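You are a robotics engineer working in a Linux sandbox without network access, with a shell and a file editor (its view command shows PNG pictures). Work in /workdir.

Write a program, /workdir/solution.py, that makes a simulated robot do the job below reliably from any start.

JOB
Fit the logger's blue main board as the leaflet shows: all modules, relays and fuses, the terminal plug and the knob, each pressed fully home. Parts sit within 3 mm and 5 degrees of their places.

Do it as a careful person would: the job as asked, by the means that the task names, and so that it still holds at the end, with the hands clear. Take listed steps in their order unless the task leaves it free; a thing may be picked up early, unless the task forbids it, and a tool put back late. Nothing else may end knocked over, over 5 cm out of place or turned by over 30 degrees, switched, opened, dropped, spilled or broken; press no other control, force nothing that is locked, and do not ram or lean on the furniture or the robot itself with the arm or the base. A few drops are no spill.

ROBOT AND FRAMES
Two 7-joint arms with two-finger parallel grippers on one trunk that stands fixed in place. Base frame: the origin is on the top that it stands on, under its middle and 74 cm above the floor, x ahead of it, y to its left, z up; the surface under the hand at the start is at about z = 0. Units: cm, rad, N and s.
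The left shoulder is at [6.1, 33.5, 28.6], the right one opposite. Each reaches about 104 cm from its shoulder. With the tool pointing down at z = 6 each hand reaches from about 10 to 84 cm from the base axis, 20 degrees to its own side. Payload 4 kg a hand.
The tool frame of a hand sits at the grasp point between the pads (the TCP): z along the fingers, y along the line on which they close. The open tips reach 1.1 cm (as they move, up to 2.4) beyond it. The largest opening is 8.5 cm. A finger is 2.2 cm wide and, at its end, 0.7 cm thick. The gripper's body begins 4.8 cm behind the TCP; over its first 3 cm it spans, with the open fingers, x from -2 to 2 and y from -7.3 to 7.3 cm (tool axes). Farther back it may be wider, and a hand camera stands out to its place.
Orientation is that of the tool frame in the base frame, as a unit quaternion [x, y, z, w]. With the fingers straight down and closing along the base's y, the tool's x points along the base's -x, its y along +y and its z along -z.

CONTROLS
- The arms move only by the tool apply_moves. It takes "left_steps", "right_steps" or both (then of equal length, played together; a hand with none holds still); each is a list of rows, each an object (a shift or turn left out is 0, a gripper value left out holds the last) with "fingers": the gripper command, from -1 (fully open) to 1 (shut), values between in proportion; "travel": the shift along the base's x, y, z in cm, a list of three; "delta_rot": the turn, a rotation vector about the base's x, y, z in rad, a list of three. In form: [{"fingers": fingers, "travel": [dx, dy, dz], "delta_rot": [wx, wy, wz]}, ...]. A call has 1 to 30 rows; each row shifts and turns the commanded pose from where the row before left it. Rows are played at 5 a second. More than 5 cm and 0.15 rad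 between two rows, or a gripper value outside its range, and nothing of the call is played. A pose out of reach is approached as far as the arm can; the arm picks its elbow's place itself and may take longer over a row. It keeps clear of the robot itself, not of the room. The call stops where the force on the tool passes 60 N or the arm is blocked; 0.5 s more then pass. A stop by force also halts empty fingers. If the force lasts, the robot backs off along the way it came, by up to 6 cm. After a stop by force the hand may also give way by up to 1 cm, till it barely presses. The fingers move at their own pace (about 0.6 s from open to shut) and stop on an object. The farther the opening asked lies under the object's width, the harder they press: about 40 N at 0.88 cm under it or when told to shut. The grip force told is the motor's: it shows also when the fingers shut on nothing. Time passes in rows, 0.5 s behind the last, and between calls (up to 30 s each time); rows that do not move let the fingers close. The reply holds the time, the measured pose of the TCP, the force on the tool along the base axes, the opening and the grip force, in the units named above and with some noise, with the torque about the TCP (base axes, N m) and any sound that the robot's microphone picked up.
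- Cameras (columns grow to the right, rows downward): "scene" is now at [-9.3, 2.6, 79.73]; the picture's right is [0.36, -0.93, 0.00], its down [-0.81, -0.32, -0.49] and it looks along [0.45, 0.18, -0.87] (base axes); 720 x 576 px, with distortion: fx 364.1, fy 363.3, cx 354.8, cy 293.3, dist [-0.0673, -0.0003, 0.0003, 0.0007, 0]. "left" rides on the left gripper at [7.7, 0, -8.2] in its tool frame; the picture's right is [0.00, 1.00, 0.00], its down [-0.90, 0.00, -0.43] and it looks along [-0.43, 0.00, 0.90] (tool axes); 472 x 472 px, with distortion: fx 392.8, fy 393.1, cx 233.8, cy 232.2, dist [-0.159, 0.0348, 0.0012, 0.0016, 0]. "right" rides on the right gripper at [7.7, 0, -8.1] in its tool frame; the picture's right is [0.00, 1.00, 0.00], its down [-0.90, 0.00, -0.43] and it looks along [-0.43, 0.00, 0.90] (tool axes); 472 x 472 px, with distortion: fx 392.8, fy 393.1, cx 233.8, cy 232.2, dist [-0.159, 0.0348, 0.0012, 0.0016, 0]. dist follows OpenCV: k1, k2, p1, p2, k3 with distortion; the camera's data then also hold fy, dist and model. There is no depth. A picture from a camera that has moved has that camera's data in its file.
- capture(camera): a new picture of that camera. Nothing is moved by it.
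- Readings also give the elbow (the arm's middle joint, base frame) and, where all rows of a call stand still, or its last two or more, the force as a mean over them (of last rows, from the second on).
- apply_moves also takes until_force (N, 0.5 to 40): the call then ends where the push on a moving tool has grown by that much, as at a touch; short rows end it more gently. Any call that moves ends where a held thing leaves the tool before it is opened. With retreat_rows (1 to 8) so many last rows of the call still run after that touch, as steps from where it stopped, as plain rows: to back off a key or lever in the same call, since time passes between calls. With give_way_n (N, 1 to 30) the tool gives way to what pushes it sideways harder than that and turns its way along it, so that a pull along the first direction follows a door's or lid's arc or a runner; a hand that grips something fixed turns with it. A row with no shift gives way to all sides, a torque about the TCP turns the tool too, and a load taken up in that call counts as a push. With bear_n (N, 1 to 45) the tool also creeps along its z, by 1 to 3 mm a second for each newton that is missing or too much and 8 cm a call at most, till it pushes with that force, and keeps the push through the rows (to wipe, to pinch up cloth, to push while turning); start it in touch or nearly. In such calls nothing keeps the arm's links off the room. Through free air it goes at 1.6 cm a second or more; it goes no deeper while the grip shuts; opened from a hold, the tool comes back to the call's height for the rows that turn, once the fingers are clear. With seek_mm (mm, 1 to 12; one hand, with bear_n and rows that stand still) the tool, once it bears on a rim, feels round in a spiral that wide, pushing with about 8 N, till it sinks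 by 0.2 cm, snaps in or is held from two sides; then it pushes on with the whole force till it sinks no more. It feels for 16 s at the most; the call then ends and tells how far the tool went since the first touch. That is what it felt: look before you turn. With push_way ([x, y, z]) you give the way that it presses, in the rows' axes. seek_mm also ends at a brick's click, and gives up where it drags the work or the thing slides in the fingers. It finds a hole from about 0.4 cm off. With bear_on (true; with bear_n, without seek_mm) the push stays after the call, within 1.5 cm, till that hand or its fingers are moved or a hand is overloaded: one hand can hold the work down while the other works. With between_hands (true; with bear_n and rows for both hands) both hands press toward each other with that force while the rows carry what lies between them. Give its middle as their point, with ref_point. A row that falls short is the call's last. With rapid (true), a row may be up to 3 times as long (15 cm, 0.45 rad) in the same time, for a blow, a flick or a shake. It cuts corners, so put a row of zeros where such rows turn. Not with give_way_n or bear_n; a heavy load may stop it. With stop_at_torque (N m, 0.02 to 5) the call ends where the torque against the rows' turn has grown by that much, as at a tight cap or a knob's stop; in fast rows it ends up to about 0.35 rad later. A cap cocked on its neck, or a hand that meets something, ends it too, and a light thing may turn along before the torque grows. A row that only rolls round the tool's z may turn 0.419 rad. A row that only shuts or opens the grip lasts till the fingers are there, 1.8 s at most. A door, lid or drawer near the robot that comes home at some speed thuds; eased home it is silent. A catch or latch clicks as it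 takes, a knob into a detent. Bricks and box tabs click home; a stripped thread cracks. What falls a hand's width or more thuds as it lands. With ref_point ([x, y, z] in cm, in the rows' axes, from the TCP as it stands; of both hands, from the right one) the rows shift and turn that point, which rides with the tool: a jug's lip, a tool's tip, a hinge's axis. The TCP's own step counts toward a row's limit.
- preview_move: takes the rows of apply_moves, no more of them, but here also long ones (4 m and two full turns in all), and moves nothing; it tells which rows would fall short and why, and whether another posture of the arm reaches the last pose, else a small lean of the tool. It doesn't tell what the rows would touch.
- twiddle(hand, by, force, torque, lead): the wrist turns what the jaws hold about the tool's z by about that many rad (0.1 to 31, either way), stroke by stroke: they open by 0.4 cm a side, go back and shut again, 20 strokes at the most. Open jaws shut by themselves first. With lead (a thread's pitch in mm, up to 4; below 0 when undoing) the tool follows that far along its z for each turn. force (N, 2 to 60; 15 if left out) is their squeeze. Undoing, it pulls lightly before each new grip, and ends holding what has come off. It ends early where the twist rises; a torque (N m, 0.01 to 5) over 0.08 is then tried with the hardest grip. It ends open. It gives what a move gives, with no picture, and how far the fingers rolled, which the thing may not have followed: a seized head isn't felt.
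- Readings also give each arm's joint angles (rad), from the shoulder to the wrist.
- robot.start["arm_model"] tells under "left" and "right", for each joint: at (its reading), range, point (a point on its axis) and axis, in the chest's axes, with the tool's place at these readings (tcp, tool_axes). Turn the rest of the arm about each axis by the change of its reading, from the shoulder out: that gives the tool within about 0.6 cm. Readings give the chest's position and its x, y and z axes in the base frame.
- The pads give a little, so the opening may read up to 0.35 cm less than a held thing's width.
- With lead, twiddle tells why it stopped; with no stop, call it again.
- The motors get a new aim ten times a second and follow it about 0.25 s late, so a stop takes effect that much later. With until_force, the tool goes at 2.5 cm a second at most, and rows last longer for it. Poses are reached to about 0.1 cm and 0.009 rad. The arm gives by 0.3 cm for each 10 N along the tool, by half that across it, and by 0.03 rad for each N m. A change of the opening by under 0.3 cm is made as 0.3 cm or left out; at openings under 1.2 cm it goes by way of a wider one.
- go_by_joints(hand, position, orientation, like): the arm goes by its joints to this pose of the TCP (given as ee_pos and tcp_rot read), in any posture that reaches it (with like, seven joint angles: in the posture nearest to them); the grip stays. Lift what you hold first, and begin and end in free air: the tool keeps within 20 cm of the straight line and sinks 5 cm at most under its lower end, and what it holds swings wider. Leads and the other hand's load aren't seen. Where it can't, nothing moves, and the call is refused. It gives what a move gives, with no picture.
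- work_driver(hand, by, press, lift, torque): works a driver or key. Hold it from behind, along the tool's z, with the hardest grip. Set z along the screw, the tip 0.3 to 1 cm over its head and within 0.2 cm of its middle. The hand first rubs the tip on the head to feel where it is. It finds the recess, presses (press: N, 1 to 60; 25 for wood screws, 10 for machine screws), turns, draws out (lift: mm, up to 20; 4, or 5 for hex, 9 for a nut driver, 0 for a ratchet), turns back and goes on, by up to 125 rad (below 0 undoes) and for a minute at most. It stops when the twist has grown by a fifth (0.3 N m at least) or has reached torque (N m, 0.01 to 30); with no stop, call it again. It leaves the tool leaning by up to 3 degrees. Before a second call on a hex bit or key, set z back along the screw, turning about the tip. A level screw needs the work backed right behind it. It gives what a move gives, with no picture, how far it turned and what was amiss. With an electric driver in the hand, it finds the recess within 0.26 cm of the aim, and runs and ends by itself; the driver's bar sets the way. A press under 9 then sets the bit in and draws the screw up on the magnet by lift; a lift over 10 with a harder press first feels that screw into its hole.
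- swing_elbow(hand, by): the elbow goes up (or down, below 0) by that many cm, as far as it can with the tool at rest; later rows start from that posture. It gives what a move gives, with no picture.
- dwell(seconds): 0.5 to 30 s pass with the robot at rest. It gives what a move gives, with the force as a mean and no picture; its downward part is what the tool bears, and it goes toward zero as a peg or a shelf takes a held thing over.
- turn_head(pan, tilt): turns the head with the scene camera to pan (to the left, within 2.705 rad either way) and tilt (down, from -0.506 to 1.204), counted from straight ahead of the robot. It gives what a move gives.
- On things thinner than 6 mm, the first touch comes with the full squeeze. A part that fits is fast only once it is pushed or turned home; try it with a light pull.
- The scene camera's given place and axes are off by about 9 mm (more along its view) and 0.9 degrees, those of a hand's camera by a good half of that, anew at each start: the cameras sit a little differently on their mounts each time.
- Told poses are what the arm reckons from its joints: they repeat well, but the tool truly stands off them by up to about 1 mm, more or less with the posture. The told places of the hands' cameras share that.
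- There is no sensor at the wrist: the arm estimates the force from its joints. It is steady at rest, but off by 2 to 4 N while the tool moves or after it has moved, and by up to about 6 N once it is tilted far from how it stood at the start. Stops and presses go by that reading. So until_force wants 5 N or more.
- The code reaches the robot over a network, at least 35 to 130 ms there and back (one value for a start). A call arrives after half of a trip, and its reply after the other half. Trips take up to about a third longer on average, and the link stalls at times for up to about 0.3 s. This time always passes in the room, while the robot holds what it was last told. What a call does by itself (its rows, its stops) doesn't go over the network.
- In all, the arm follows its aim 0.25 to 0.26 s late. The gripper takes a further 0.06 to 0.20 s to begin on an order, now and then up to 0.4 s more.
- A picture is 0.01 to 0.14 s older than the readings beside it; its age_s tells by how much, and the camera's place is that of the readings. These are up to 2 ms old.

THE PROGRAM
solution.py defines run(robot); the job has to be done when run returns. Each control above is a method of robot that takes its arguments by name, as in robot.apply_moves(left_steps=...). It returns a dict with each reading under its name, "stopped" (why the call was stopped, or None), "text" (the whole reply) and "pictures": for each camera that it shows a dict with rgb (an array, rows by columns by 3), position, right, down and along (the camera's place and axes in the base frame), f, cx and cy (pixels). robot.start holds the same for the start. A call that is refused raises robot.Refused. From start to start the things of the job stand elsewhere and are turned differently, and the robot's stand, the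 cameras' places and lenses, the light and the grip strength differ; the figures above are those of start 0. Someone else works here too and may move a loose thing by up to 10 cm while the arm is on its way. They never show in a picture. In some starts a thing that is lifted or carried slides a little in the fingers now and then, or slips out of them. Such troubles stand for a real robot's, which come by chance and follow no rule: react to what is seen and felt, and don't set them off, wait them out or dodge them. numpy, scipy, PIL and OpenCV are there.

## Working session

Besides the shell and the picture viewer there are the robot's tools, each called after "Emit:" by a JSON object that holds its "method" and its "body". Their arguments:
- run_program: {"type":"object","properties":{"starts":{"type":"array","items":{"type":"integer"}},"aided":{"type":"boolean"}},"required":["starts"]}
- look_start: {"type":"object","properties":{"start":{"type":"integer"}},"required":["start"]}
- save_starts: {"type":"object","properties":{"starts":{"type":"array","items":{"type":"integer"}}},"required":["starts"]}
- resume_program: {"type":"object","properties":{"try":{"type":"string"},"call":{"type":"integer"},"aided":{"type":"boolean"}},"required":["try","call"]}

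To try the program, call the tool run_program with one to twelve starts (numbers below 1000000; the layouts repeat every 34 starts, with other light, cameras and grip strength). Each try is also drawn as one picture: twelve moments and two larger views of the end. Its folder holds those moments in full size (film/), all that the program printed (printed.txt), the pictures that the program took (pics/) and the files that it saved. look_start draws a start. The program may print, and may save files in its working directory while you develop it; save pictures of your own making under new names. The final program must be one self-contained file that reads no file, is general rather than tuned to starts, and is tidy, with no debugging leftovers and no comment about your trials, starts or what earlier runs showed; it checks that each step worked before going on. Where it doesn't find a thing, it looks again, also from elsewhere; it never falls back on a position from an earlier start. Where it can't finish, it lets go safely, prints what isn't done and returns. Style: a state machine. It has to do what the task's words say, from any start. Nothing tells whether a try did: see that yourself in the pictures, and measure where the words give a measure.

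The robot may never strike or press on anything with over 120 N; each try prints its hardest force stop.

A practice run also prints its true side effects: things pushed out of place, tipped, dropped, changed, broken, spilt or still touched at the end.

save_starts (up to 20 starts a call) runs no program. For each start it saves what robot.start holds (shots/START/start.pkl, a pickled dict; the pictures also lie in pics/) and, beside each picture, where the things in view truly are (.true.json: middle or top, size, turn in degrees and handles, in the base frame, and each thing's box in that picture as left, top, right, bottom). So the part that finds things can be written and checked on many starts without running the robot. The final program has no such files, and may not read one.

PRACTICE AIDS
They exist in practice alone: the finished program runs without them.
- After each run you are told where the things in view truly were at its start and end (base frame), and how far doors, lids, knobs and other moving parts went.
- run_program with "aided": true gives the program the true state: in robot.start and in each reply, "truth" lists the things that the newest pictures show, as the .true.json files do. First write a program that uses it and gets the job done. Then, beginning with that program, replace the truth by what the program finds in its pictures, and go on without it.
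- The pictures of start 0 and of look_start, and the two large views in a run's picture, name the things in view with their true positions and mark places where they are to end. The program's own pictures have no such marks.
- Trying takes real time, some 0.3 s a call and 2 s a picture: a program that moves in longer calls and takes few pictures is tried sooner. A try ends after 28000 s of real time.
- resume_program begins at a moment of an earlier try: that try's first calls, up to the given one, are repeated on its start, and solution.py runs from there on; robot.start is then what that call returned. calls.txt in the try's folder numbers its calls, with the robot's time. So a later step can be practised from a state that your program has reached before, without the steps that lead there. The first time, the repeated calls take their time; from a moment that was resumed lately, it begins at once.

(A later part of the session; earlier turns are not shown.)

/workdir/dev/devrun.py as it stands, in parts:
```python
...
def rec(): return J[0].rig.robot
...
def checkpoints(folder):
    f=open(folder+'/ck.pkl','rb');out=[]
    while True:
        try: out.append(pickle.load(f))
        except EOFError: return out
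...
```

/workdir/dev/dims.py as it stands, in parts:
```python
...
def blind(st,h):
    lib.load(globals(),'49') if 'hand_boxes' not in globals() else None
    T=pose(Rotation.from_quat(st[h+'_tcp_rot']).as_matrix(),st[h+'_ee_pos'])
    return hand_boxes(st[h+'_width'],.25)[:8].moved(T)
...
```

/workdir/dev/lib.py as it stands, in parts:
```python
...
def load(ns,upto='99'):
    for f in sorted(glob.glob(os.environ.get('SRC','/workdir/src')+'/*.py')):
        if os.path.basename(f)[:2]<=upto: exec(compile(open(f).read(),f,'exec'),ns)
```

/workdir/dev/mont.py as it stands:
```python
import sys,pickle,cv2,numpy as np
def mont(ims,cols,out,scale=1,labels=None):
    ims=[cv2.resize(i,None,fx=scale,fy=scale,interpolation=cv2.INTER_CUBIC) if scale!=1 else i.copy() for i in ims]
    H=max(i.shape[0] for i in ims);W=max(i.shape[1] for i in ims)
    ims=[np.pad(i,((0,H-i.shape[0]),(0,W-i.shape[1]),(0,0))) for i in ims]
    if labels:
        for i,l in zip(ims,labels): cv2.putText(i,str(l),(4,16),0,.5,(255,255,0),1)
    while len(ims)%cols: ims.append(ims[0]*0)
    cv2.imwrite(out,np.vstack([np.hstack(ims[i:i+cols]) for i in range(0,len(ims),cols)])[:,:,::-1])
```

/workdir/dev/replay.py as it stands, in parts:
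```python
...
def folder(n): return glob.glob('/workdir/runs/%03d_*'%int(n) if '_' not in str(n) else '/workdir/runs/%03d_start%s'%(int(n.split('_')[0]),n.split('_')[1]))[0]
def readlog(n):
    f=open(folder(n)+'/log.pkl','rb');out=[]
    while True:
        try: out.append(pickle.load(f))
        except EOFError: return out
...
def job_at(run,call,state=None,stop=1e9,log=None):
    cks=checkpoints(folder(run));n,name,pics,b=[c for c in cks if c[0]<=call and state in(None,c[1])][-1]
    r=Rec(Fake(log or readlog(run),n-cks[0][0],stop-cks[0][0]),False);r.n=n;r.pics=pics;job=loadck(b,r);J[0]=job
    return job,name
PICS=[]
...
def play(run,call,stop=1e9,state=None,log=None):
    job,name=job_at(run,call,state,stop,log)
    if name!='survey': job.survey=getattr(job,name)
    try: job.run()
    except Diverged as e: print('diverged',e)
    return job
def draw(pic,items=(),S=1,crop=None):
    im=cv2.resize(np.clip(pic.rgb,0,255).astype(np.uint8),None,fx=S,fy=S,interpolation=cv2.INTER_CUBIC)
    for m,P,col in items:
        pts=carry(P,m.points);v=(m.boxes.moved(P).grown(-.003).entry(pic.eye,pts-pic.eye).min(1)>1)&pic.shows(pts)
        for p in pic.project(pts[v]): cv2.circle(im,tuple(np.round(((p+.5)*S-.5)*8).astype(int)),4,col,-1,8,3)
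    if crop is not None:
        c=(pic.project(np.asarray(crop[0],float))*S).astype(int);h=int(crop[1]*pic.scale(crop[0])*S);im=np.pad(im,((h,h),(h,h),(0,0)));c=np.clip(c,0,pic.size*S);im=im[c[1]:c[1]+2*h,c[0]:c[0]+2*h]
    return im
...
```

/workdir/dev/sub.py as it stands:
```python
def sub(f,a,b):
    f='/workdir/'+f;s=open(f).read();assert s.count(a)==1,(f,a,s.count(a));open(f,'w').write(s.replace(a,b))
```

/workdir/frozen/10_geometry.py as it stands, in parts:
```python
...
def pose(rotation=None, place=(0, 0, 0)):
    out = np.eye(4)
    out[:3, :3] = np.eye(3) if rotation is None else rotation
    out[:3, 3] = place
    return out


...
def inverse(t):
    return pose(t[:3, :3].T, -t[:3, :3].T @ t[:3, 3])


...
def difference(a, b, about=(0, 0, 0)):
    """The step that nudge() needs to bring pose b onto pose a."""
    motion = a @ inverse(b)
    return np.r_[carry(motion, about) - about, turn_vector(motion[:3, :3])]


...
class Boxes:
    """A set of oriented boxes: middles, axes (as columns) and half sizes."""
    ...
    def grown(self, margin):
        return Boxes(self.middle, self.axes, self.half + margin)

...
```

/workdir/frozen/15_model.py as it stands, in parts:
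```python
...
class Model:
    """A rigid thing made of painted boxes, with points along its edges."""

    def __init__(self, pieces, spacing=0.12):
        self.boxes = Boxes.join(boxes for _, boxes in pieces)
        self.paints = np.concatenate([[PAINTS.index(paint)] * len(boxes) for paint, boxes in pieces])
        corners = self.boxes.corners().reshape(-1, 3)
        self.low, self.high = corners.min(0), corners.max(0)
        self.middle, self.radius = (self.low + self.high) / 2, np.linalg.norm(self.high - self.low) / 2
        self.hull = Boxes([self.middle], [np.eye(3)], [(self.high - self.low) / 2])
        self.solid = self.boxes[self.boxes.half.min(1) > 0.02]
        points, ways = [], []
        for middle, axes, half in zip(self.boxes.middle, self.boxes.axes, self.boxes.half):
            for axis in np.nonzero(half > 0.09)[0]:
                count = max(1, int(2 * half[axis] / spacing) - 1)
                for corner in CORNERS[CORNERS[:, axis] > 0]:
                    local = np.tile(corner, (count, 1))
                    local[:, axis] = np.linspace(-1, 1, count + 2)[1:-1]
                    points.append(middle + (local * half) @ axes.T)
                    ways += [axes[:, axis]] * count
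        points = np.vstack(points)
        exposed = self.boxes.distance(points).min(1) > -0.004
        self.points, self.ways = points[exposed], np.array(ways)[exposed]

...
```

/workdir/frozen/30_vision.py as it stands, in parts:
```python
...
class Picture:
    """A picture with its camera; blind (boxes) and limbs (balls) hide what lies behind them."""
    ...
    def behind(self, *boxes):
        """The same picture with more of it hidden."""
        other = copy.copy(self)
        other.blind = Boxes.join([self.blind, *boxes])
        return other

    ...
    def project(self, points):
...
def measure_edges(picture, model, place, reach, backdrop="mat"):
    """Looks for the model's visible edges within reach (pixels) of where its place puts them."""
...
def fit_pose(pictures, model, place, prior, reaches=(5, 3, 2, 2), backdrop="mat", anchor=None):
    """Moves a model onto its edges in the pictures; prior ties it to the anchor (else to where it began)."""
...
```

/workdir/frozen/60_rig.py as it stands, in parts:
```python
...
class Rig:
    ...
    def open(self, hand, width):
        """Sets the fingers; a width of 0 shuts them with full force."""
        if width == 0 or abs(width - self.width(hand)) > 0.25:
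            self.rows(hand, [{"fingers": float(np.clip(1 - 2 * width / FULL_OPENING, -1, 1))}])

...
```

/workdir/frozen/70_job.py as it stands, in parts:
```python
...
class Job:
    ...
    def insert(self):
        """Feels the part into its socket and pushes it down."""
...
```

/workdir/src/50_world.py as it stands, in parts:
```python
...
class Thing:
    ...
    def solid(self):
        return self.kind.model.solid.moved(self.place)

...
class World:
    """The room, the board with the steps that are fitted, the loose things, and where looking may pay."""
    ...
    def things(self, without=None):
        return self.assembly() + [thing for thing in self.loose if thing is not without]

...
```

```bash
cd /workdir; grep -v " rel " runs/015_start1/printed.txt > /tmp/p1.txt; sed -n 1,36p /tmp/p1.txt | cut -c1-170; grep -B6 -A12 "slipped" /tmp/p1.txt | cut -c1-170 | head -90
```

```text
[survey] step None #0 pic 0 t 0 real 0 (robot 0)
   board ('(25.62 3.26 -0.00 y92.8 t0.0)', 'g891.3 q0.88 s0.74 n1289 sc0.81', ' TRUE d[-0.18 -0.14  0.05] y93 t0')
   leaflet (50.00 -17.50 0.00 y-90.3 t0.0)
   board ('(25.63 3.26 -0.00 y92.8 t0.0)', 'g903.9 q0.89 s0.76 n1330 sc0.82', ' TRUE d[-0.17 -0.14  0.05] y93 t0')
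   leaflet (50.00 -17.50 0.00 y-90.3 t0.0)
[calibrate] step None #18 pic 18 t 32 real 18 (robot 13)
   calib sup 0.86 [-0.03  0.08 -1.05 -0.61  0.57  0.18] (26.05 3.26 -0.00 y93.6 t0.0)
   calib sup 0.91 [-0.14  0.27 -1.   -0.59  0.65 -0.13] (25.86 3.34 -0.00 y93.9 t0.0)
   calib sup 0.87 [-0.14  0.27 -0.99 -0.59  0.63 -0.05] (25.86 3.33 -0.00 y93.8 t0.0)
   calib sup 0.72 [-0.01  0.31 -0.99 -0.53  0.35  0.48] (25.85 3.34 0.01 y93.2 t0.0)
   calib sup 0.87 [ 0.01 -0.04  0.24 -0.41 -0.15 -0.01] (25.87 3.21 0.00 y93.6 t0.0)
   calib sup 0.84 [-0.02 -0.09  0.23 -0.27 -0.31  0.67] (25.88 3.37 0.00 y92.9 t0.0)
   calib sup 0.87 [-0.04 -0.1   0.24 -0.3  -0.3   0.54] (25.87 3.38 0.00 y93.0 t0.0)
   calib sup 0.82 [-0.06 -0.1   0.24 -0.31 -0.26  0.43] (25.87 3.37 0.00 y93.1 t0.0)
   calib sup 0.77 [ 0.41 -1.31  0.01 -0.73 -0.36 -0.17] (25.87 3.37 0.00 y93.1 t0.0)
[take_stock] step None #55 pic 55 t 113 real 57 (robot 42)
   + stand (27.64 26.42 -0.00 y-90.4 t0.0) TRUE d[ 0.14 -0.08  0.  ] y-90 t0 pic 58
   + display (23.26 33.81 -0.00 y8.2 t0.0) TRUE d[ 0.16 -0.09  0.03] y8 t0 pic 58
   + relay (20.57 -30.25 1.08 y55.9 t90.0) TRUE d[ 0.18 -0.03 -0.02] y56 t90 pic 61
   + driver (33.09 -31.01 2.68 y155.7 t180.0) TRUE d[-0.01 -0.11 -0.06] y-114 t0 pic 61
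   + shunt (27.35 -39.23 -0.00 y161.1 t0.0) TRUE d[ 0.15 -0.03 -0.03] y161 t0 pic 61
   + relay (21.87 -12.38 1.08 y66.8 t90.0) TRUE d[ 0.15 -0.04 -0.02] y67 t90 pic 63
   + driver (33.14 -30.87 -0.00 y-114.5 t0.0) TRUE d[ 0.04  0.03 -0.06] y-114 t0 pic 63
   + plug (17.71 -24.40 0.74 y-81.3 t90.0) TRUE d[ 0.08  0.03 -0.06] y-82 t90 pic 63
   + knob (22.51 -19.41 0.00 y26.1 t0.0) TRUE d[ 0.11 -0.01 -0.06] y-155 t0 pic 63
   - driver (33.09 -31.01 2.68 y155.7 t180.0) TRUE d[-0.01 -0.11 -0.06] y-114 t0 pic 63
   + red fuse (47.94 31.02 0.19 y105.6 t88.4) TRUE d[ 0.05 -0.02  0.01] y105 t88 pic 70
   + blue fuse (18.06 27.64 0.19 y-78.2 t88.4) TRUE d[ 0.03 -0.05  0.01] y-79 t88 pic 72
[next_step] step None #91 pic 91 t 201 real 114 (robot 73)
[find] step 0 #91 pic 91 t 201 real 114 (robot 73)
[inspect] step 0 #91 pic 91 t 201 real 114 (robot 73)
   measure display (23.26 33.95 -0.05 y8.1 t0.2) g108.8 q0.74 s0.72 n822 sc0.73 lead 7.30 TRUE d[ 0.16  0.05 -0.02] y8 t0 pic 99
   settle table (23.24 33.94 -0.04 y8.1 t0.0)  TRUE d[ 0.14  0.04 -0.01] y8 t0
[plan] step 0 #99 pic 99 t 222 real 122 (robot 80)
   plan right w2.36 0>0 board (22.41 -3.03 2.00 y93.1 t0.0) cost 2.9
[pick] step 0 #100 pic 100 t 222 real 124 (robot 80)
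  !! SETBACK in insert step 0 #259: the part does not go into its socket
[recover] step 0 #259 pic 235 t 403 real 222 (robot 170)
[carry] step 0 #261 pic 261 t 405 real 224 (robot 172)
[set_down] step 0 #262 pic 261 t 408 real 225 (robot 173)
   held [-0.04  0.08  0.05  0.23 -0.36  0.19] sup 0.80 n 222 pic 263
     #265 apply_moves STOP stopped in row 1 (left hand): the held thing left the tool; the commanded pose is now the measured one
  !! SETBACK in set_down step 0 #265: it has slipped out of the fingers
[recover] step 0 #265 pic 263 t 410 real 227 (robot 175)
[find] step 0 #267 pic 267 t 412 real 229 (robot 176)
   + display (44.07 18.90 -0.00 y135.3 t0.0) TRUE d[ 0.17 -0.1   0.03] y135 t0 pic 270
[inspect] step 0 #270 pic 270 t 417 real 234 (robot 178)
   measure display (44.03 18.91 -0.10 y135.2 t0.3) g99.3 q0.68 s0.72 n851 sc0.70 lead 6.05 TRUE d[ 0.13 -0.1  -0.07] y135 t0 pic 278
   settle table (44.03 18.91 -0.07 y135.2 t0.0)  TRUE d[ 0.13 -0.09 -0.04] y135 t0
[plan] step 0 #278 pic 278 t 434 real 241 (robot 183)
   plan left w2.36 0>0 board (22.42 -3.04 2.03 y93.1 t0.1) cost 1.7
[pick] step 0 #279 pic 279 t 434 real 243 (robot 184)
   confirm True (44.03 18.90 -0.12 y135.2 t0.0)  TRUE d[ 0.13 -0.1  -0.09] y135 t0 pic 285
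     #289 shut w 2.41 F [-0.4, 0.7, 1.4]
   held [-0.06  0.03  0.04  0.07  0.12  0.06] sup 0.80 n 224 pic 291
--
[plan] step 0 #529 pic 529 t 702 real 390 (robot 319)
   plan left w2.36 10h>10h board (22.43 -3.09 2.05 y93.2 t0.1) cost 2.0
[pick] step 0 #530 pic 530 t 702 real 392 (robot 320)
   confirm True (44.06 19.01 -0.14 y135.4 t0.0)  TRUE d[ 0.06 -0.09 -0.11] y135 t0 pic 535
     #539 shut w 2.41 F [0.4, 0.6, 3.6]
     #540 apply_moves STOP stopped in row 4 (left hand): the held thing left the tool; the commanded pose is now the measured one
  !! SETBACK in pick step 0 #540: it has slipped out of the fingers
[recover] step 0 #540 pic 535 t 718 real 398 (robot 326)
[find] step 0 #542 pic 542 t 719 real 399 (robot 327)
   + display (44.41 19.96 -0.00 y157.5 t0.0) TRUE d[ 0.11 -0.04  0.03] y158 t0 pic 545
[inspect] step 0 #545 pic 545 t 724 real 403 (robot 329)
   measure display (44.39 19.97 -0.10 y157.5 t0.2) g96.6 q0.64 s0.74 n878 sc0.69 lead 5.62 TRUE d[ 0.09 -0.03 -0.07] y158 t0 pic 552
   settle table (44.39 19.98 -0.08 y157.5 t0.0)  TRUE d[ 0.09 -0.02 -0.04] y158 t0
[plan] step 0 #552 pic 552 t 739 real 411 (robot 334)
   plan left w2.36 5l>5l board (22.43 -3.09 2.05 y93.2 t0.1) cost 1.9
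[pick] step 0 #553 pic 553 t 739 real 413 (robot 335)
   confirm True (44.41 19.98 -0.09 y157.5 t0.0)  TRUE d[ 0.11 -0.02 -0.06] y158 t0 pic 559
     #563 shut w 2.41 F [0.3, 2.1, 1.7]
   held [-0.04 -0.01  0.04  0.06 -0.06 -0.06] sup 0.80 n 233 pic 565
--
     #981 apply_moves STOP stopped in row 11 (left hand): FORCE
   rim
  !! SETBACK in insert step 1 #1003: the part does not go into its socket
[recover] step 1 #1003 pic 979 t 1281 real 716 (robot 586)
[carry] step 1 #1005 pic 1005 t 1282 real 718 (robot 587)
     #1006 go_by_joints STOP stopped (left hand): the held thing left the tool; the commanded pose is now the measured one
  !! SETBACK in carry step 1 #1006: it has slipped out of the fingers
[recover] step 1 #1006 pic 1005 t 1285 real 719 (robot 588)
[find] step 1 #1008 pic 1008 t 1286 real 720 (robot 589)
[inspect] step 1 #1012 pic 1012 t 1293 real 722 (robot 592)
   measure controller (23.35 6.48 11.88 y-107.9 t82.4) g-1.8 q-1.00 s0.26 n13 sc-0.75 lead 0.01 TRUE d[-17.42  -7.25  11.09] y123 t0 pic 1018
  !! SETBACK in inspect step 1 #1018: it can't be made out
[recover] step 1 #1018 pic 1018 t 1303 real 729 (robot 595)
[find] step 1 #1020 pic 1020 t 1307 real 731 (robot 596)
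   + controller (40.03 13.61 -0.00 y123.3 t0.0) TRUE d[ 0.13 -0.09 -0.03] y123 t0 pic 1023
[inspect] step 1 #1023 pic 1023 t 1312 real 735 (robot 598)
   measure controller (41.77 15.08 6.09 y30.0 t75.0) g-4.2 q-0.21 s0.19 n82 sc-0.01 lead 3.53 TRUE d[-3.54 -3.61  5.42] y123 t0 pic 1029
  !! SETBACK in inspect step 1 #1029: it can't be made out
[recover] step 1 #1029 pic 1029 t 1326 real 743 (robot 602)
--
[insert] step 1 #1683 pic 1682 t 2081 real 1162 (robot 959)
     #1684 apply_moves STOP stopped in row 11 (left hand): FORCE
   rim
  !! SETBACK in insert step 1 #1706: the part does not go into its socket
[recover] step 1 #1706 pic 1682 t 2101 real 1173 (robot 970)
     #1707 apply_moves STOP stopped in row 5 (left hand): the held thing left the tool; the commanded pose is now the measured one
  !! SETBACK in recover step 1 #1707: it has slipped out of the fingers
[finish] step 1 #1707 pic 1682 t 2103 real 1174 (robot 970)
Not fitted: controller, driver, shunt, relay, relay, red fuse, blue fuse, plug, knob (it has slipped out of the fingers).
SUMMARY calls 1709 pics 1682 t 2108 real 1175 (robot 972) fitted 1 setbacks [(0, 'insert', 'the part does not go into its socket'), (0, 'insert', 'the part does not go in
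```

```bash
cd /workdir; export OMP_NUM_THREADS=1 OPENBLAS_NUM_THREADS=1; cat > /tmp/a.py <<'E'
import sys;sys.path.insert(0,'/workdir/dev')
from replay import *
job=play('15_0',365,368)
w=job.world
ims=[draw(p,[(BOARD,w.board,(255,255,0))],2) for p in PICS[-2:]]
mont(ims,2,'/workdir/viz/a.png',0.8,['366','368'])
E
python3 /tmp/a.py | tail -8
```

```text
   held [ 0.09  0.05  0.04  0.16  0.99 -0.16] sup 0.83 n 243 pic 366
   follow_board [ 0.16  0.04 -0.08 -0.38 -0.14  0.23] sup 0.56
     #367 rel [-0.04  0.07  1.49  0.18  0.21  0.17] F [0.6, 1.5, 0.6] w 2.4 10N
   held [ 0.08  0.05  0.04  0.21  1.38 -0.09] sup 0.83 n 241 pic 368
   follow_board None sup 0.41
  !! SETBACK in line_up step 0 #368: the board is not where it was
[recover] step 0 #368 pic 368 t 529 real 1 (robot 0)
diverged (369, 'apply_moves')
```

View /workdir/viz/a.png

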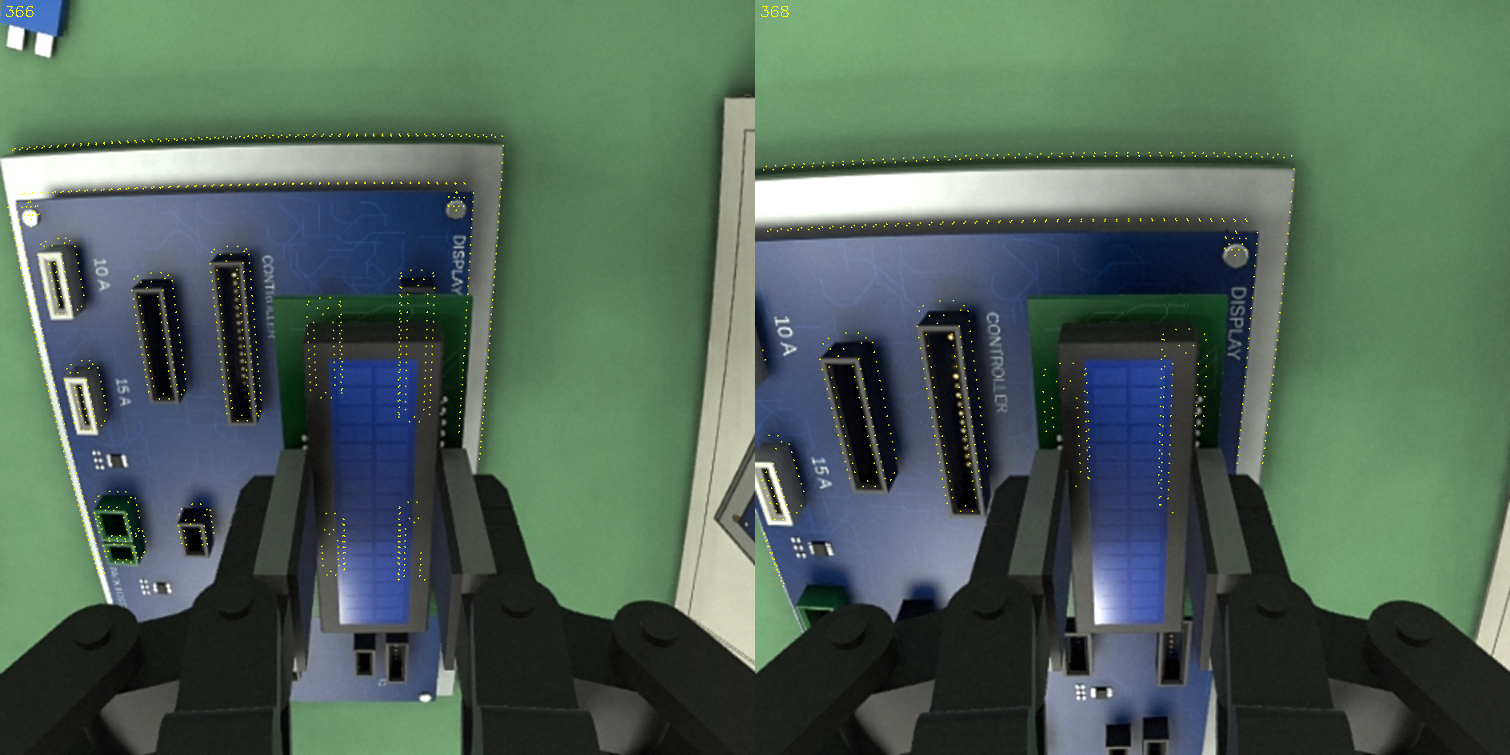

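```bash
cd /workdir; export OMP_NUM_THREADS=1 OPENBLAS_NUM_THREADS=1; cat > dev/mk_boardset.py <<'E'
"""collects the close pictures of the board (as fit_board sees them) from runs into /tmp/boardset.pkl"""
import sys;sys.path.insert(0,'/workdir/dev')
from replay import *
import contextlib
out=[]
old=World.fit_board
def fb(w,p):
    q=p.behind(*(t.solid.grown(0.1) for t in w.things()[1:]));q=copy.copy(q);q.rgb=None;out.append((RUN,rec().pics,dict(q.__dict__,blind=q.blind.__dict__),REF));return old(w,p)
World.fit_board=fb
for RUN in sys.argv[1:]:
    log=readlog(RUN);cks=checkpoints(folder(RUN))
    REF=job_at(RUN,[c[0] for c in cks if c[1]=='take_stock'][0],'take_stock',log=log)[0].world.board
    for i,c in enumerate(cks):
        if c[1] in('line_up','verify'):
            with contextlib.redirect_stdout(io.StringIO()):
                job,name=job_at(RUN,c[0],c[1],log=log)
                try: getattr(job,name)()
                except (Diverged,Setback): pass
    print(RUN,len(out))
pickle.dump(out,open('/tmp/boardset.pkl','wb'))
E
SRC=/workdir/frozen python3 dev/mk_boardset.py 15_0 15_1
```

```text
15_0 49
15_1 122
```

```bash
cd /workdir; export OMP_NUM_THREADS=1 OPENBLAS_NUM_THREADS=1; cat > dev/t_board.py <<'E'
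import sys;sys.path.insert(0,'/workdir/dev')
from replay import *
S=pickle.load(open('/tmp/boardset.pkl','rb'))
def mk(d):
    p=Picture.__new__(Picture);p.__dict__.update(d);p.blind=Boxes(**d['blind']);return p
for run,n,d,ref in S[:49:2]+S[49::4]:
    p=mk(d);t=time.time()
    a=fit_pose([p],BOARD,ref,NEAR_BOARD,(7,4,3,2));t1=time.time()-t
    b=fit_pose([p],BOARD,ref,NEAR_BOARD,(12,8,5,3,2,2))
    ms=[fit_pose([p],BOARD,ref@pose(place=(x,y,0)),NEAR_BOARD,(7,4,3,2),anchor=ref) for x in(-.3,0,.3) for y in(-.3,0,.3)]
    c=max(ms,key=lambda f:f.support)
    f=lambda f:'%.2f n%4d %s'%(f.support,f.count,difference(inverse(ref)@f.place,np.eye(4))*(1,1,1,57,57,57))
    print(run,n,'%.2fs'%t1,f(a),'|',f(b),'|',f(c),'ok %d'%sum(m.support>c.support-.05 for m in ms))
E
python3 dev/t_board.py
```

```text
15_0 109 0.13s 0.78 n 585 [-0.    0.07  0.09 -0.03 -0.15  0.18] | 0.78 n 585 [-0.    0.07  0.1  -0.03 -0.15  0.19] | 0.79 n 588 [-0.    0.07  0.1  -0.03 -0.16  0.19] ok 9
15_0 137 0.09s 0.72 n 394 [-0.03  0.07  0.1  -0.18 -0.12  0.21] | 0.72 n 394 [-0.03  0.07  0.1  -0.18 -0.13  0.21] | 0.72 n 394 [-0.03  0.07  0.1  -0.19 -0.12  0.2 ] ok 5
15_0 194 0.11s 0.78 n 588 [ 0.03  0.06  0.1  -0.   -0.2   0.19] | 0.78 n 585 [ 0.03  0.06  0.1   0.   -0.2   0.19] | 0.78 n 588 [ 0.03  0.06  0.1  -0.   -0.2   0.19] ok 8
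15_0 222 0.11s 0.78 n 424 [ 0.    0.06  0.11 -0.12 -0.15  0.18] | 0.78 n 424 [ 0.    0.06  0.11 -0.11 -0.14  0.18] | 0.78 n 425 [ 0.    0.06  0.11 -0.12 -0.15  0.18] ok 5
15_0 278 0.12s 0.79 n 608 [-0.04  0.09  0.11  0.05 -0.15  0.23] | 0.79 n 604 [-0.04  0.09  0.11  0.06 -0.15  0.23] | 0.79 n 608 [-0.04  0.09  0.11  0.05 -0.15  0.23] ok 9
15_0 306 0.12s 0.73 n 378 [-0.01  0.07  0.11 -0.22 -0.13  0.15] | 0.74 n 379 [-0.01  0.07  0.11 -0.22 -0.13  0.15] | 0.74 n 380 [-0.01  0.07  0.11 -0.22 -0.13  0.15] ok 4
15_0 366 0.12s 0.61 n 482 [-0.15  0.04  0.03  0.11 -0.08  0.27] | 0.62 n 495 [-0.14  0.04  0.03  0.12 -0.11  0.28] | 0.62 n 494 [-0.15  0.04  0.03  0.11 -0.1   0.27] ok 9
15_0 400 0.14s 0.56 n 438 [-0.17  0.04  0.09  0.11 -0.17  0.37] | 0.57 n 441 [-0.18  0.04  0.07  0.1  -0.09  0.32] | 0.62 n 476 [0.06 0.02 0.04 0.1  0.02 0.23] ok 3
15_0 423 0.13s 0.78 n 569 [ 0.04  0.08  0.07 -0.1   0.07  0.14] | 0.78 n 568 [ 0.04  0.08  0.07 -0.1   0.07  0.14] | 0.79 n 572 [ 0.04  0.08  0.08 -0.1   0.07  0.14] ok 4
15_0 446 0.12s 0.68 n 353 [0.04 0.04 0.05 0.09 0.22 0.26] | 0.68 n 352 [0.04 0.04 0.05 0.09 0.21 0.26] | 0.68 n 356 [0.04 0.04 0.05 0.09 0.22 0.27] ok 6
15_0 474 0.12s 0.67 n 348 [0.03 0.06 0.05 0.19 0.16 0.23] | 0.67 n 348 [0.03 0.06 0.05 0.19 0.16 0.23] | 0.67 n 348 [0.03 0.06 0.05 0.19 0.16 0.23] ok 4
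15_0 530 0.13s 0.69 n 368 [0.05 0.04 0.05 0.06 0.24 0.25] | 0.69 n 369 [0.05 0.04 0.05 0.06 0.24 0.25] | 0.69 n 370 [0.05 0.04 0.05 0.06 0.24 0.25] ok 8
15_0 558 0.09s 0.68 n 362 [0.05 0.05 0.02 0.09 0.23 0.22] | 0.68 n 360 [0.05 0.05 0.02 0.09 0.23 0.22] | 0.68 n 364 [0.05 0.05 0.02 0.09 0.23 0.22] ok 7
15_0 615 0.11s 0.72 n 364 [0.02 0.06 0.07 0.15 0.17 0.21] | 0.73 n 367 [0.02 0.06 0.07 0.15 0.17 0.21] | 0.72 n 365 [0.02 0.06 0.07 0.15 0.17 0.21] ok 4
15_0 650 0.14s 0.73 n 476 [0.03 0.   0.07 0.01 0.14 0.19] | 0.73 n 476 [0.03 0.   0.07 0.02 0.14 0.2 ] | 0.73 n 470 [0.03 0.   0.07 0.01 0.14 0.19] ok 7
15_0 678 0.10s 0.80 n 240 [ 0.01  0.04  0.09 -0.08  0.15  0.13] | 0.81 n 242 [ 0.01  0.04  0.09 -0.08  0.15  0.13] | 0.80 n 240 [ 0.01  0.04  0.09 -0.08  0.15  0.13] ok 5
15_0 731 0.13s 0.73 n 499 [ 0.03  0.01  0.07 -0.01  0.21  0.19] | 0.73 n 499 [ 0.03  0.01  0.07 -0.01  0.21  0.19] | 0.74 n 501 [ 0.03  0.01  0.07 -0.01  0.21  0.19] ok 8
15_0 759 0.09s 0.77 n 253 [ 0.05  0.02  0.09 -0.09  0.11  0.21] | 0.77 n 253 [ 0.05  0.02  0.09 -0.09  0.12  0.21] | 0.77 n 254 [ 0.05  0.02  0.09 -0.09  0.12  0.21] ok 4
15_0 813 0.15s 0.80 n 660 [-0.01  0.04  0.07  0.04  0.01  0.11] | 0.80 n 660 [-0.01  0.04  0.07  0.04  0.01  0.12] | 0.80 n 663 [-0.01  0.04  0.07  0.04  0.01  0.11] ok 9
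15_0 841 0.09s 0.73 n 352 [-0.04  0.05  0.08 -0.04 -0.24  0.12] | 0.73 n 351 [-0.04  0.05  0.08 -0.03 -0.24  0.12] | 0.73 n 352 [-0.04  0.05  0.08 -0.04 -0.24  0.12] ok 4
15_0 897 0.14s 0.79 n 663 [-0.    0.12  0.06  0.14 -0.16  0.14] | 0.79 n 665 [-0.    0.12  0.06  0.13 -0.16  0.13] | 0.79 n 667 [-0.    0.12  0.06  0.14 -0.16  0.13] ok 6
15_0 925 0.10s 0.74 n 380 [-0.    0.08  0.1  -0.09 -0.2   0.14] | 0.74 n 381 [-0.    0.08  0.1  -0.1  -0.2   0.15] | 0.74 n 381 [-0.    0.08  0.1  -0.12 -0.18  0.16] ok 4
15_0 981 0.15s 0.73 n 605 [-0.04  0.06  0.09  0.04  0.01  0.14] | 0.73 n 609 [-0.04  0.06  0.09  0.03  0.01  0.14] | 0.75 n 628 [-0.04  0.06  0.09  0.06  0.03  0.11] ok 7
15_0 1009 0.09s 0.77 n 375 [-0.06  0.05  0.1   0.03 -0.21  0.09] | 0.77 n 375 [-0.06  0.05  0.1   0.04 -0.21  0.09] | 0.78 n 377 [-0.06  0.05  0.1   0.03 -0.21  0.09] ok 4
15_0 1037 0.17s 0.78 n 808 [-0.04  0.05  0.07  0.07 -0.1   0.2 ] | 0.78 n 808 [-0.04  0.05  0.07  0.07 -0.1   0.2 ] | 0.79 n 813 [-0.04  0.05  0.07  0.07 -0.1   0.2 ] ok 9
15_1 115 0.14s 0.78 n 580 [-0.03  0.    0.01 -0.16 -0.1  -0.01] | 0.78 n 580 [-0.03  0.    0.01 -0.16 -0.11 -0.01] | 0.78 n 582 [-0.03  0.    0.01 -0.16 -0.11 -0.01] ok 9
15_1 205 0.13s 0.80 n 608 [-0.04  0.    0.03 -0.04 -0.07  0.11] | 0.80 n 608 [-0.04  0.    0.03 -0.04 -0.07  0.11] | 0.80 n 608 [-0.04  0.    0.03 -0.04 -0.07  0.11] ok 6
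15_1 293 0.14s 0.80 n 624 [-0.06  0.01  0.04 -0.15 -0.04  0.1 ] | 0.80 n 624 [-0.06  0.01  0.04 -0.15 -0.04  0.11] | 0.80 n 626 [-0.06  0.01  0.04 -0.15 -0.04  0.1 ] ok 9
15_1 377 0.13s 0.87 n 622 [ 0.01 -0.    0.02 -0.06 -0.14  0.12] | 0.86 n 620 [ 0.01 -0.    0.02 -0.06 -0.14  0.12] | 0.87 n 623 [ 0.01 -0.    0.02 -0.06 -0.14  0.12] ok 9
15_1 459 0.13s 0.78 n 629 [-0.02  0.    0.02 -0.04 -0.04  0.12] | 0.78 n 630 [-0.02  0.    0.02 -0.04 -0.05  0.12] | 0.78 n 631 [-0.02  0.    0.02 -0.04 -0.04  0.12] ok 6
15_1 567 0.10s 0.78 n 606 [-0.05 -0.03  0.04 -0.14 -0.07  0.15] | 0.79 n 610 [-0.05 -0.03  0.04 -0.13 -0.08  0.15] | 0.79 n 611 [-0.05 -0.03  0.05 -0.14 -0.08  0.15] ok 7
15_1 651 0.09s 0.82 n 647 [-0.04 -0.03  0.03 -0.18 -0.07  0.13] | 0.82 n 653 [-0.04 -0.03  0.03 -0.17 -0.08  0.13] | 0.82 n 650 [-0.04 -0.03  0.03 -0.18 -0.07  0.13] ok 9
15_1 736 0.14s 0.76 n 588 [-0.04  0.01  0.03 -0.11 -0.12  0.14] | 0.77 n 590 [-0.04  0.01  0.03 -0.11 -0.12  0.14] | 0.77 n 592 [-0.04  0.01  0.03 -0.11 -0.12  0.14] ok 9
15_1 793 0.10s 0.80 n 550 [-0.06  0.01  0.04 -0.18 -0.17  0.12] | 0.80 n 551 [-0.06  0.01  0.04 -0.18 -0.17  0.12] | 0.80 n 550 [-0.06  0.01  0.04 -0.18 -0.17  0.12] ok 5
15_1 890 0.10s 0.75 n 398 [-0.05  0.01  0.03 -0.04 -0.1   0.02] | 0.75 n 400 [-0.05  0.01  0.03 -0.04 -0.1   0.02] | 0.75 n 400 [-0.05  0.01  0.03 -0.04 -0.09  0.02] ok 4
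15_1 979 0.13s 0.76 n 392 [-0.03  0.02  0.05  0.06 -0.08  0.12] | 0.76 n 392 [-0.03  0.02  0.05  0.06 -0.08  0.12] | 0.76 n 393 [-0.03  0.02  0.05  0.06 -0.08  0.12] ok 3
15_1 1082 0.12s 0.73 n 359 [-0.02  0.01  0.05 -0.   -0.19  0.09] | 0.73 n 359 [-0.02  0.01  0.05 -0.02 -0.17  0.1 ] | 0.73 n 360 [-0.02  0.01  0.05 -0.   -0.19  0.09] ok 3
15_1 1164 0.13s 0.69 n 368 [-0.02  0.01  0.07  0.03 -0.08  0.12] | 0.69 n 367 [-0.02  0.01  0.07  0.03 -0.07  0.12] | 0.69 n 368 [-0.02  0.01  0.07  0.03 -0.08  0.12] ok 3
15_1 1250 0.13s 0.79 n 435 [-0.09 -0.01  0.06 -0.11 -0.1   0.15] | 0.79 n 437 [-0.09 -0.01  0.06 -0.11 -0.1   0.15] | 0.80 n 443 [-0.09 -0.02  0.06 -0.09 -0.1   0.14] ok 3
15_1 1335 0.13s 0.76 n 397 [-0.07 -0.02  0.07 -0.06 -0.11  0.14] | 0.76 n 398 [-0.07 -0.02  0.07 -0.06 -0.11  0.14] | 0.76 n 399 [-0.07 -0.02  0.07 -0.06 -0.11  0.14] ok 3
15_1 1419 0.09s 0.80 n 436 [-0.06  0.01  0.04 -0.14 -0.04  0.14] | 0.80 n 435 [-0.06  0.01  0.04 -0.14 -0.04  0.14] | 0.80 n 439 [-0.06  0.01  0.04 -0.14 -0.04  0.14] ok 4
15_1 1503 0.09s 0.77 n 396 [-0.1   0.01  0.05 -0.05 -0.1   0.18] | 0.77 n 394 [-0.1   0.01  0.05 -0.05 -0.1   0.18] | 0.77 n 396 [-0.1   0.01  0.05 -0.05 -0.1   0.18] ok 2
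15_1 1593 0.09s 0.75 n 387 [ 0.01 -0.04 -0.    0.05 -0.04 -0.01] | 0.75 n 388 [ 0.01 -0.04 -0.    0.04 -0.04 -0.01] | 0.75 n 387 [ 0.01 -0.04 -0.    0.05 -0.04 -0.01] ok 2
15_1 1682 0.10s 0.85 n 402 [-0.02 -0.01  0.08  0.04 -0.25  0.1 ] | 0.85 n 403 [-0.02 -0.01  0.08  0.04 -0.25  0.1 ] | 0.85 n 403 [-0.02 -0.01  0.08  0.04 -0.25  0.1 ] ok 8
```

```bash
cd /workdir; export OMP_NUM_THREADS=1 OPENBLAS_NUM_THREADS=1; cat > /tmp/a.py <<'E'
import sys;sys.path.insert(0,'/workdir/dev')
from replay import *
S=pickle.load(open('/tmp/boardset.pkl','rb'))
def mk(d):
    p=Picture.__new__(Picture);p.__dict__.update(d);p.blind=Boxes(**d['blind']);p.rgb=p.smooth;return p
ims=[]
for run,n,d,ref in S:
    if run=='15_0' and n==366:
        p=mk(d)
        for P_ in (ref,fit_pose([p],BOARD,ref,NEAR_BOARD,(7,4,3,2)).place):
            e=measure_edges(p,BOARD,P_,7)
            im=draw(p,[],3)
            for pt,sl,o,w in zip(e.points,e.slope,e.offset,e.weight):
                a=p.project(pt);b=p.project(pt+sl/(sl@sl)*o)
                cv2.circle(im,tuple(np.round(((a+.5)*3-.5)*8).astype(int)),8,(255,255,0),-1,8,3)
                cv2.line(im,tuple(np.round(((a+.5)*3-.5)*8).astype(int)),tuple(np.round(((b+.5)*3-.5)*8).astype(int)),(255,0,0) if w>.3 else (0,255,255),1,8,3)
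            ims.append(im[200:1000,:1000])
mont(ims,2,'/workdir/viz/a.png',0.9)
E
python3 /tmp/a.py | tail -8
```

```text
(no output)
```

View /workdir/viz/a.png

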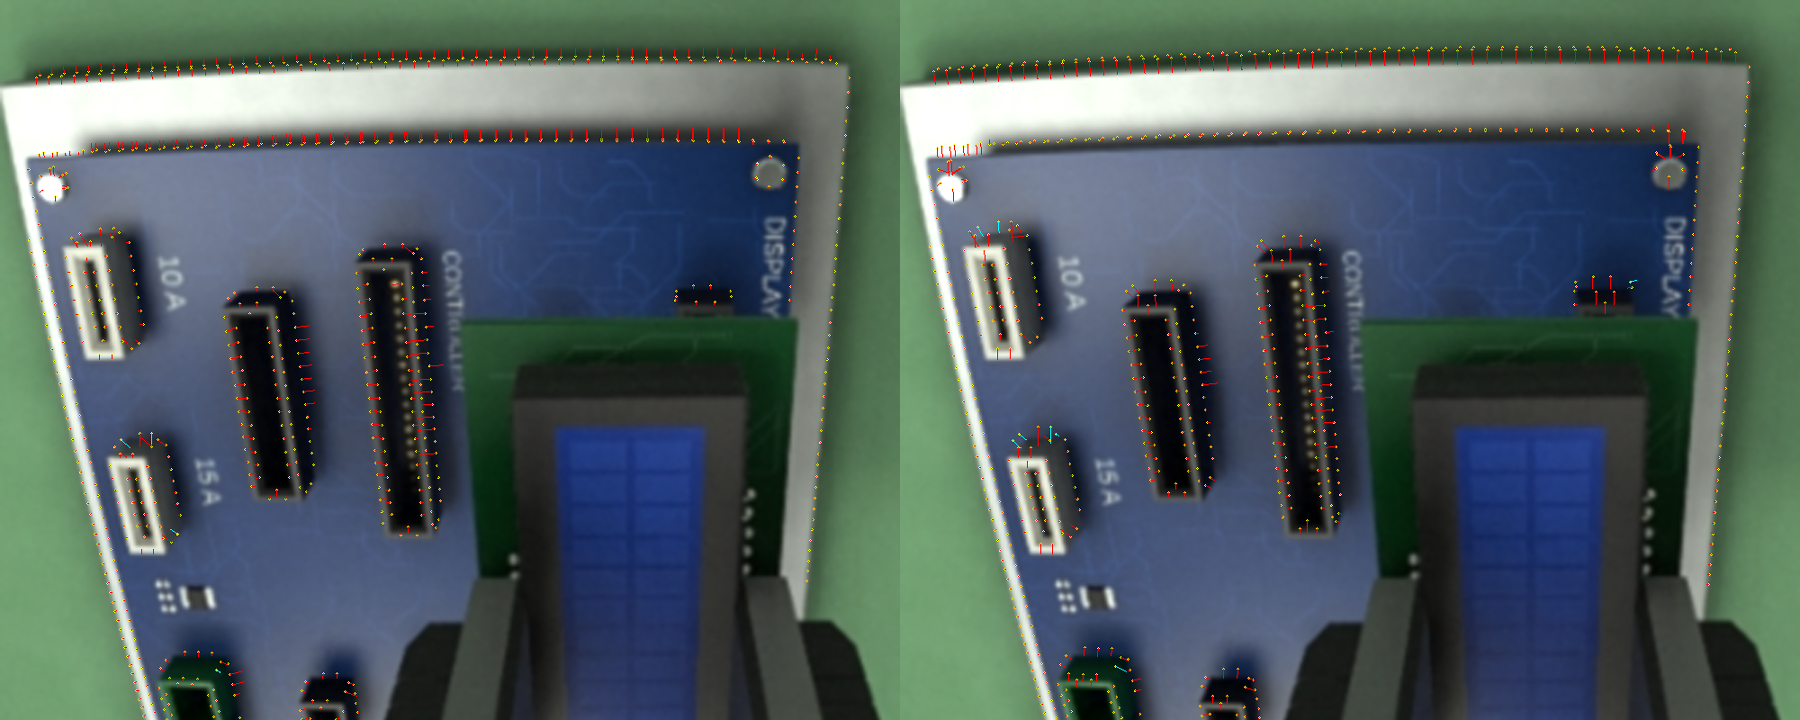

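```bash
cd /workdir; export OMP_NUM_THREADS=1 OPENBLAS_NUM_THREADS=1; python3 - <<'E'
import sys;sys.path.insert(0,'dev')
from sub import sub
sub('src/15_model.py','''    """A rigid thing made of painted boxes, with points along its edges."""

    def __init__(self, pieces, spacing=0.12):
''','''    """A rigid thing made of painted boxes, with points along its edges: at a spacing, but no more than most."""

    def __init__(self, pieces, spacing=0.12, most=100):
        self.pieces = pieces
''')
sub('src/15_model.py','count = max(1, int(2 * half[axis] / spacing) - 1)','count = np.clip(int(2 * half[axis] / spacing) - 1, 1, most)')
E
cat > dev/t_board.py <<'E'
import sys;sys.path.insert(0,'/workdir/dev')
from replay import *
S=pickle.load(open('/tmp/boardset.pkl','rb'))
def mk(d):
    p=Picture.__new__(Picture);p.__dict__.update(d);p.blind=Boxes(**d['blind']);return p
Ms={'all':BOARD,'m12':Model(BOARD.pieces,.15,12),'m6':Model(BOARD.pieces,.12,6),'m8':Model(BOARD.pieces,.1,8)}
for k,M in Ms.items():
  for R in('15_0','15_1'):
    o=[];t=time.time()
    for run,n,d,ref in S:
        if run!=R: continue
        a=fit_pose([mk(d)],M,ref,NEAR_BOARD,(7,4,3,2));o.append(np.r_[difference(inverse(ref)@a.place,np.eye(4))*(1,1,1,57,57,57),a.support,a.count])
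        if run=='15_0' and n in(366,368,400,402): print('   ',n,o[-1])
    o=np.array(o);print(k,R,'%.2f'%((time.time()-t)/len(o)),'mean',o.mean(0),'sd',o.std(0),'min',o.min(0))
E
python3 dev/t_board.py
```

```text
    366 [ -0.15   0.04   0.03   0.11  -0.08   0.27   0.61 482.  ]
    368 [  0.08   0.04   0.04   0.04   0.09   0.16   0.5  244.  ]
    400 [ -0.17   0.04   0.09   0.11  -0.17   0.37   0.56 438.  ]
    402 [  0.06   0.02   0.06  -0.01   0.09   0.17   0.51 249.  ]
all 15_0 0.13 mean [ -0.     0.05   0.08  -0.02  -0.01   0.18   0.73 412.96] sd [  0.05   0.02   0.03   0.1    0.16   0.06   0.07 134.72] min [ -0.17  -0.01   0.01  -0.22  -0.27   0.06   0.5  208.  ]
all 15_1 0.13 mean [ -0.04  -0.     0.05  -0.1   -0.11   0.11   0.77 445.37] sd [ 0.02  0.02  0.02  0.1   0.06  0.05  0.05 74.17] min [ -0.1   -0.08  -0.    -0.29  -0.27  -0.04   0.69 359.  ]
    366 [  0.04   0.02   0.03  -0.06   0.1    0.14   0.63 405.  ]
    368 [  0.07   0.02   0.05  -0.07   0.03   0.04   0.53 162.  ]
    400 [  0.03   0.02   0.06  -0.07   0.08   0.16   0.65 408.  ]
    402 [  0.06  -0.     0.07  -0.11   0.01   0.03   0.54 167.  ]
m12 15_0 0.14 mean [  0.01   0.05   0.09  -0.03  -0.02   0.15   0.69 406.33] sd [  0.04   0.02   0.02   0.07   0.1    0.06   0.05 172.13] min [ -0.06  -0.     0.03  -0.19  -0.21   0.03   0.53 162.  ]
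m12 15_1 0.13 mean [ -0.04  -0.     0.06  -0.08  -0.04   0.09   0.72 372.59] sd [  0.02   0.02   0.02   0.08   0.05   0.05   0.05 122.24] min [ -0.09  -0.08  -0.    -0.22  -0.15  -0.06   0.64 194.  ]
    366 [  0.05   0.02   0.03  -0.06   0.08   0.13   0.65 347.  ]
    368 [  0.08   0.01   0.05  -0.08  -0.     0.02   0.53 118.  ]
    400 [  0.03   0.02   0.06  -0.07   0.05   0.16   0.68 348.  ]
    402 [  0.06  -0.     0.07  -0.1   -0.01   0.05   0.55 123.  ]
m6 15_0 0.12 mean [  0.01   0.05   0.09  -0.03  -0.01   0.15   0.7  337.1 ] sd [  0.04   0.02   0.02   0.07   0.08   0.05   0.05 146.28] min [ -0.06  -0.     0.03  -0.17  -0.18   0.02   0.53 118.  ]
m6 15_1 0.12 mean [ -0.04  -0.     0.06  -0.06  -0.02   0.08   0.73 292.3 ] sd [  0.02   0.02   0.02   0.06   0.04   0.06   0.05 100.64] min [ -0.09  -0.08   0.    -0.19  -0.1   -0.05   0.64 145.  ]
    366 [  0.04   0.02   0.03  -0.06   0.09   0.14   0.65 454.  ]
    368 [  0.08   0.01   0.05  -0.08   0.     0.01   0.55 163.  ]
    400 [  0.03   0.02   0.06  -0.07   0.05   0.15   0.68 458.  ]
    402 [  0.07  -0.01   0.06  -0.12  -0.02   0.04   0.56 165.  ]
m8 15_0 0.15 mean [  0.01   0.05   0.09  -0.03  -0.01   0.15   0.7  443.51] sd [  0.04   0.02   0.03   0.07   0.09   0.05   0.05 192.99] min [ -0.06  -0.01   0.03  -0.17  -0.19   0.01   0.55 163.  ]
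m8 15_1 0.17 mean [ -0.04  -0.     0.06  -0.08  -0.03   0.08   0.73 382.3 ] sd [  0.02   0.02   0.02   0.06   0.05   0.06   0.05 135.19] min [ -0.09  -0.08   0.    -0.19  -0.13  -0.05   0.65 180.  ]
```

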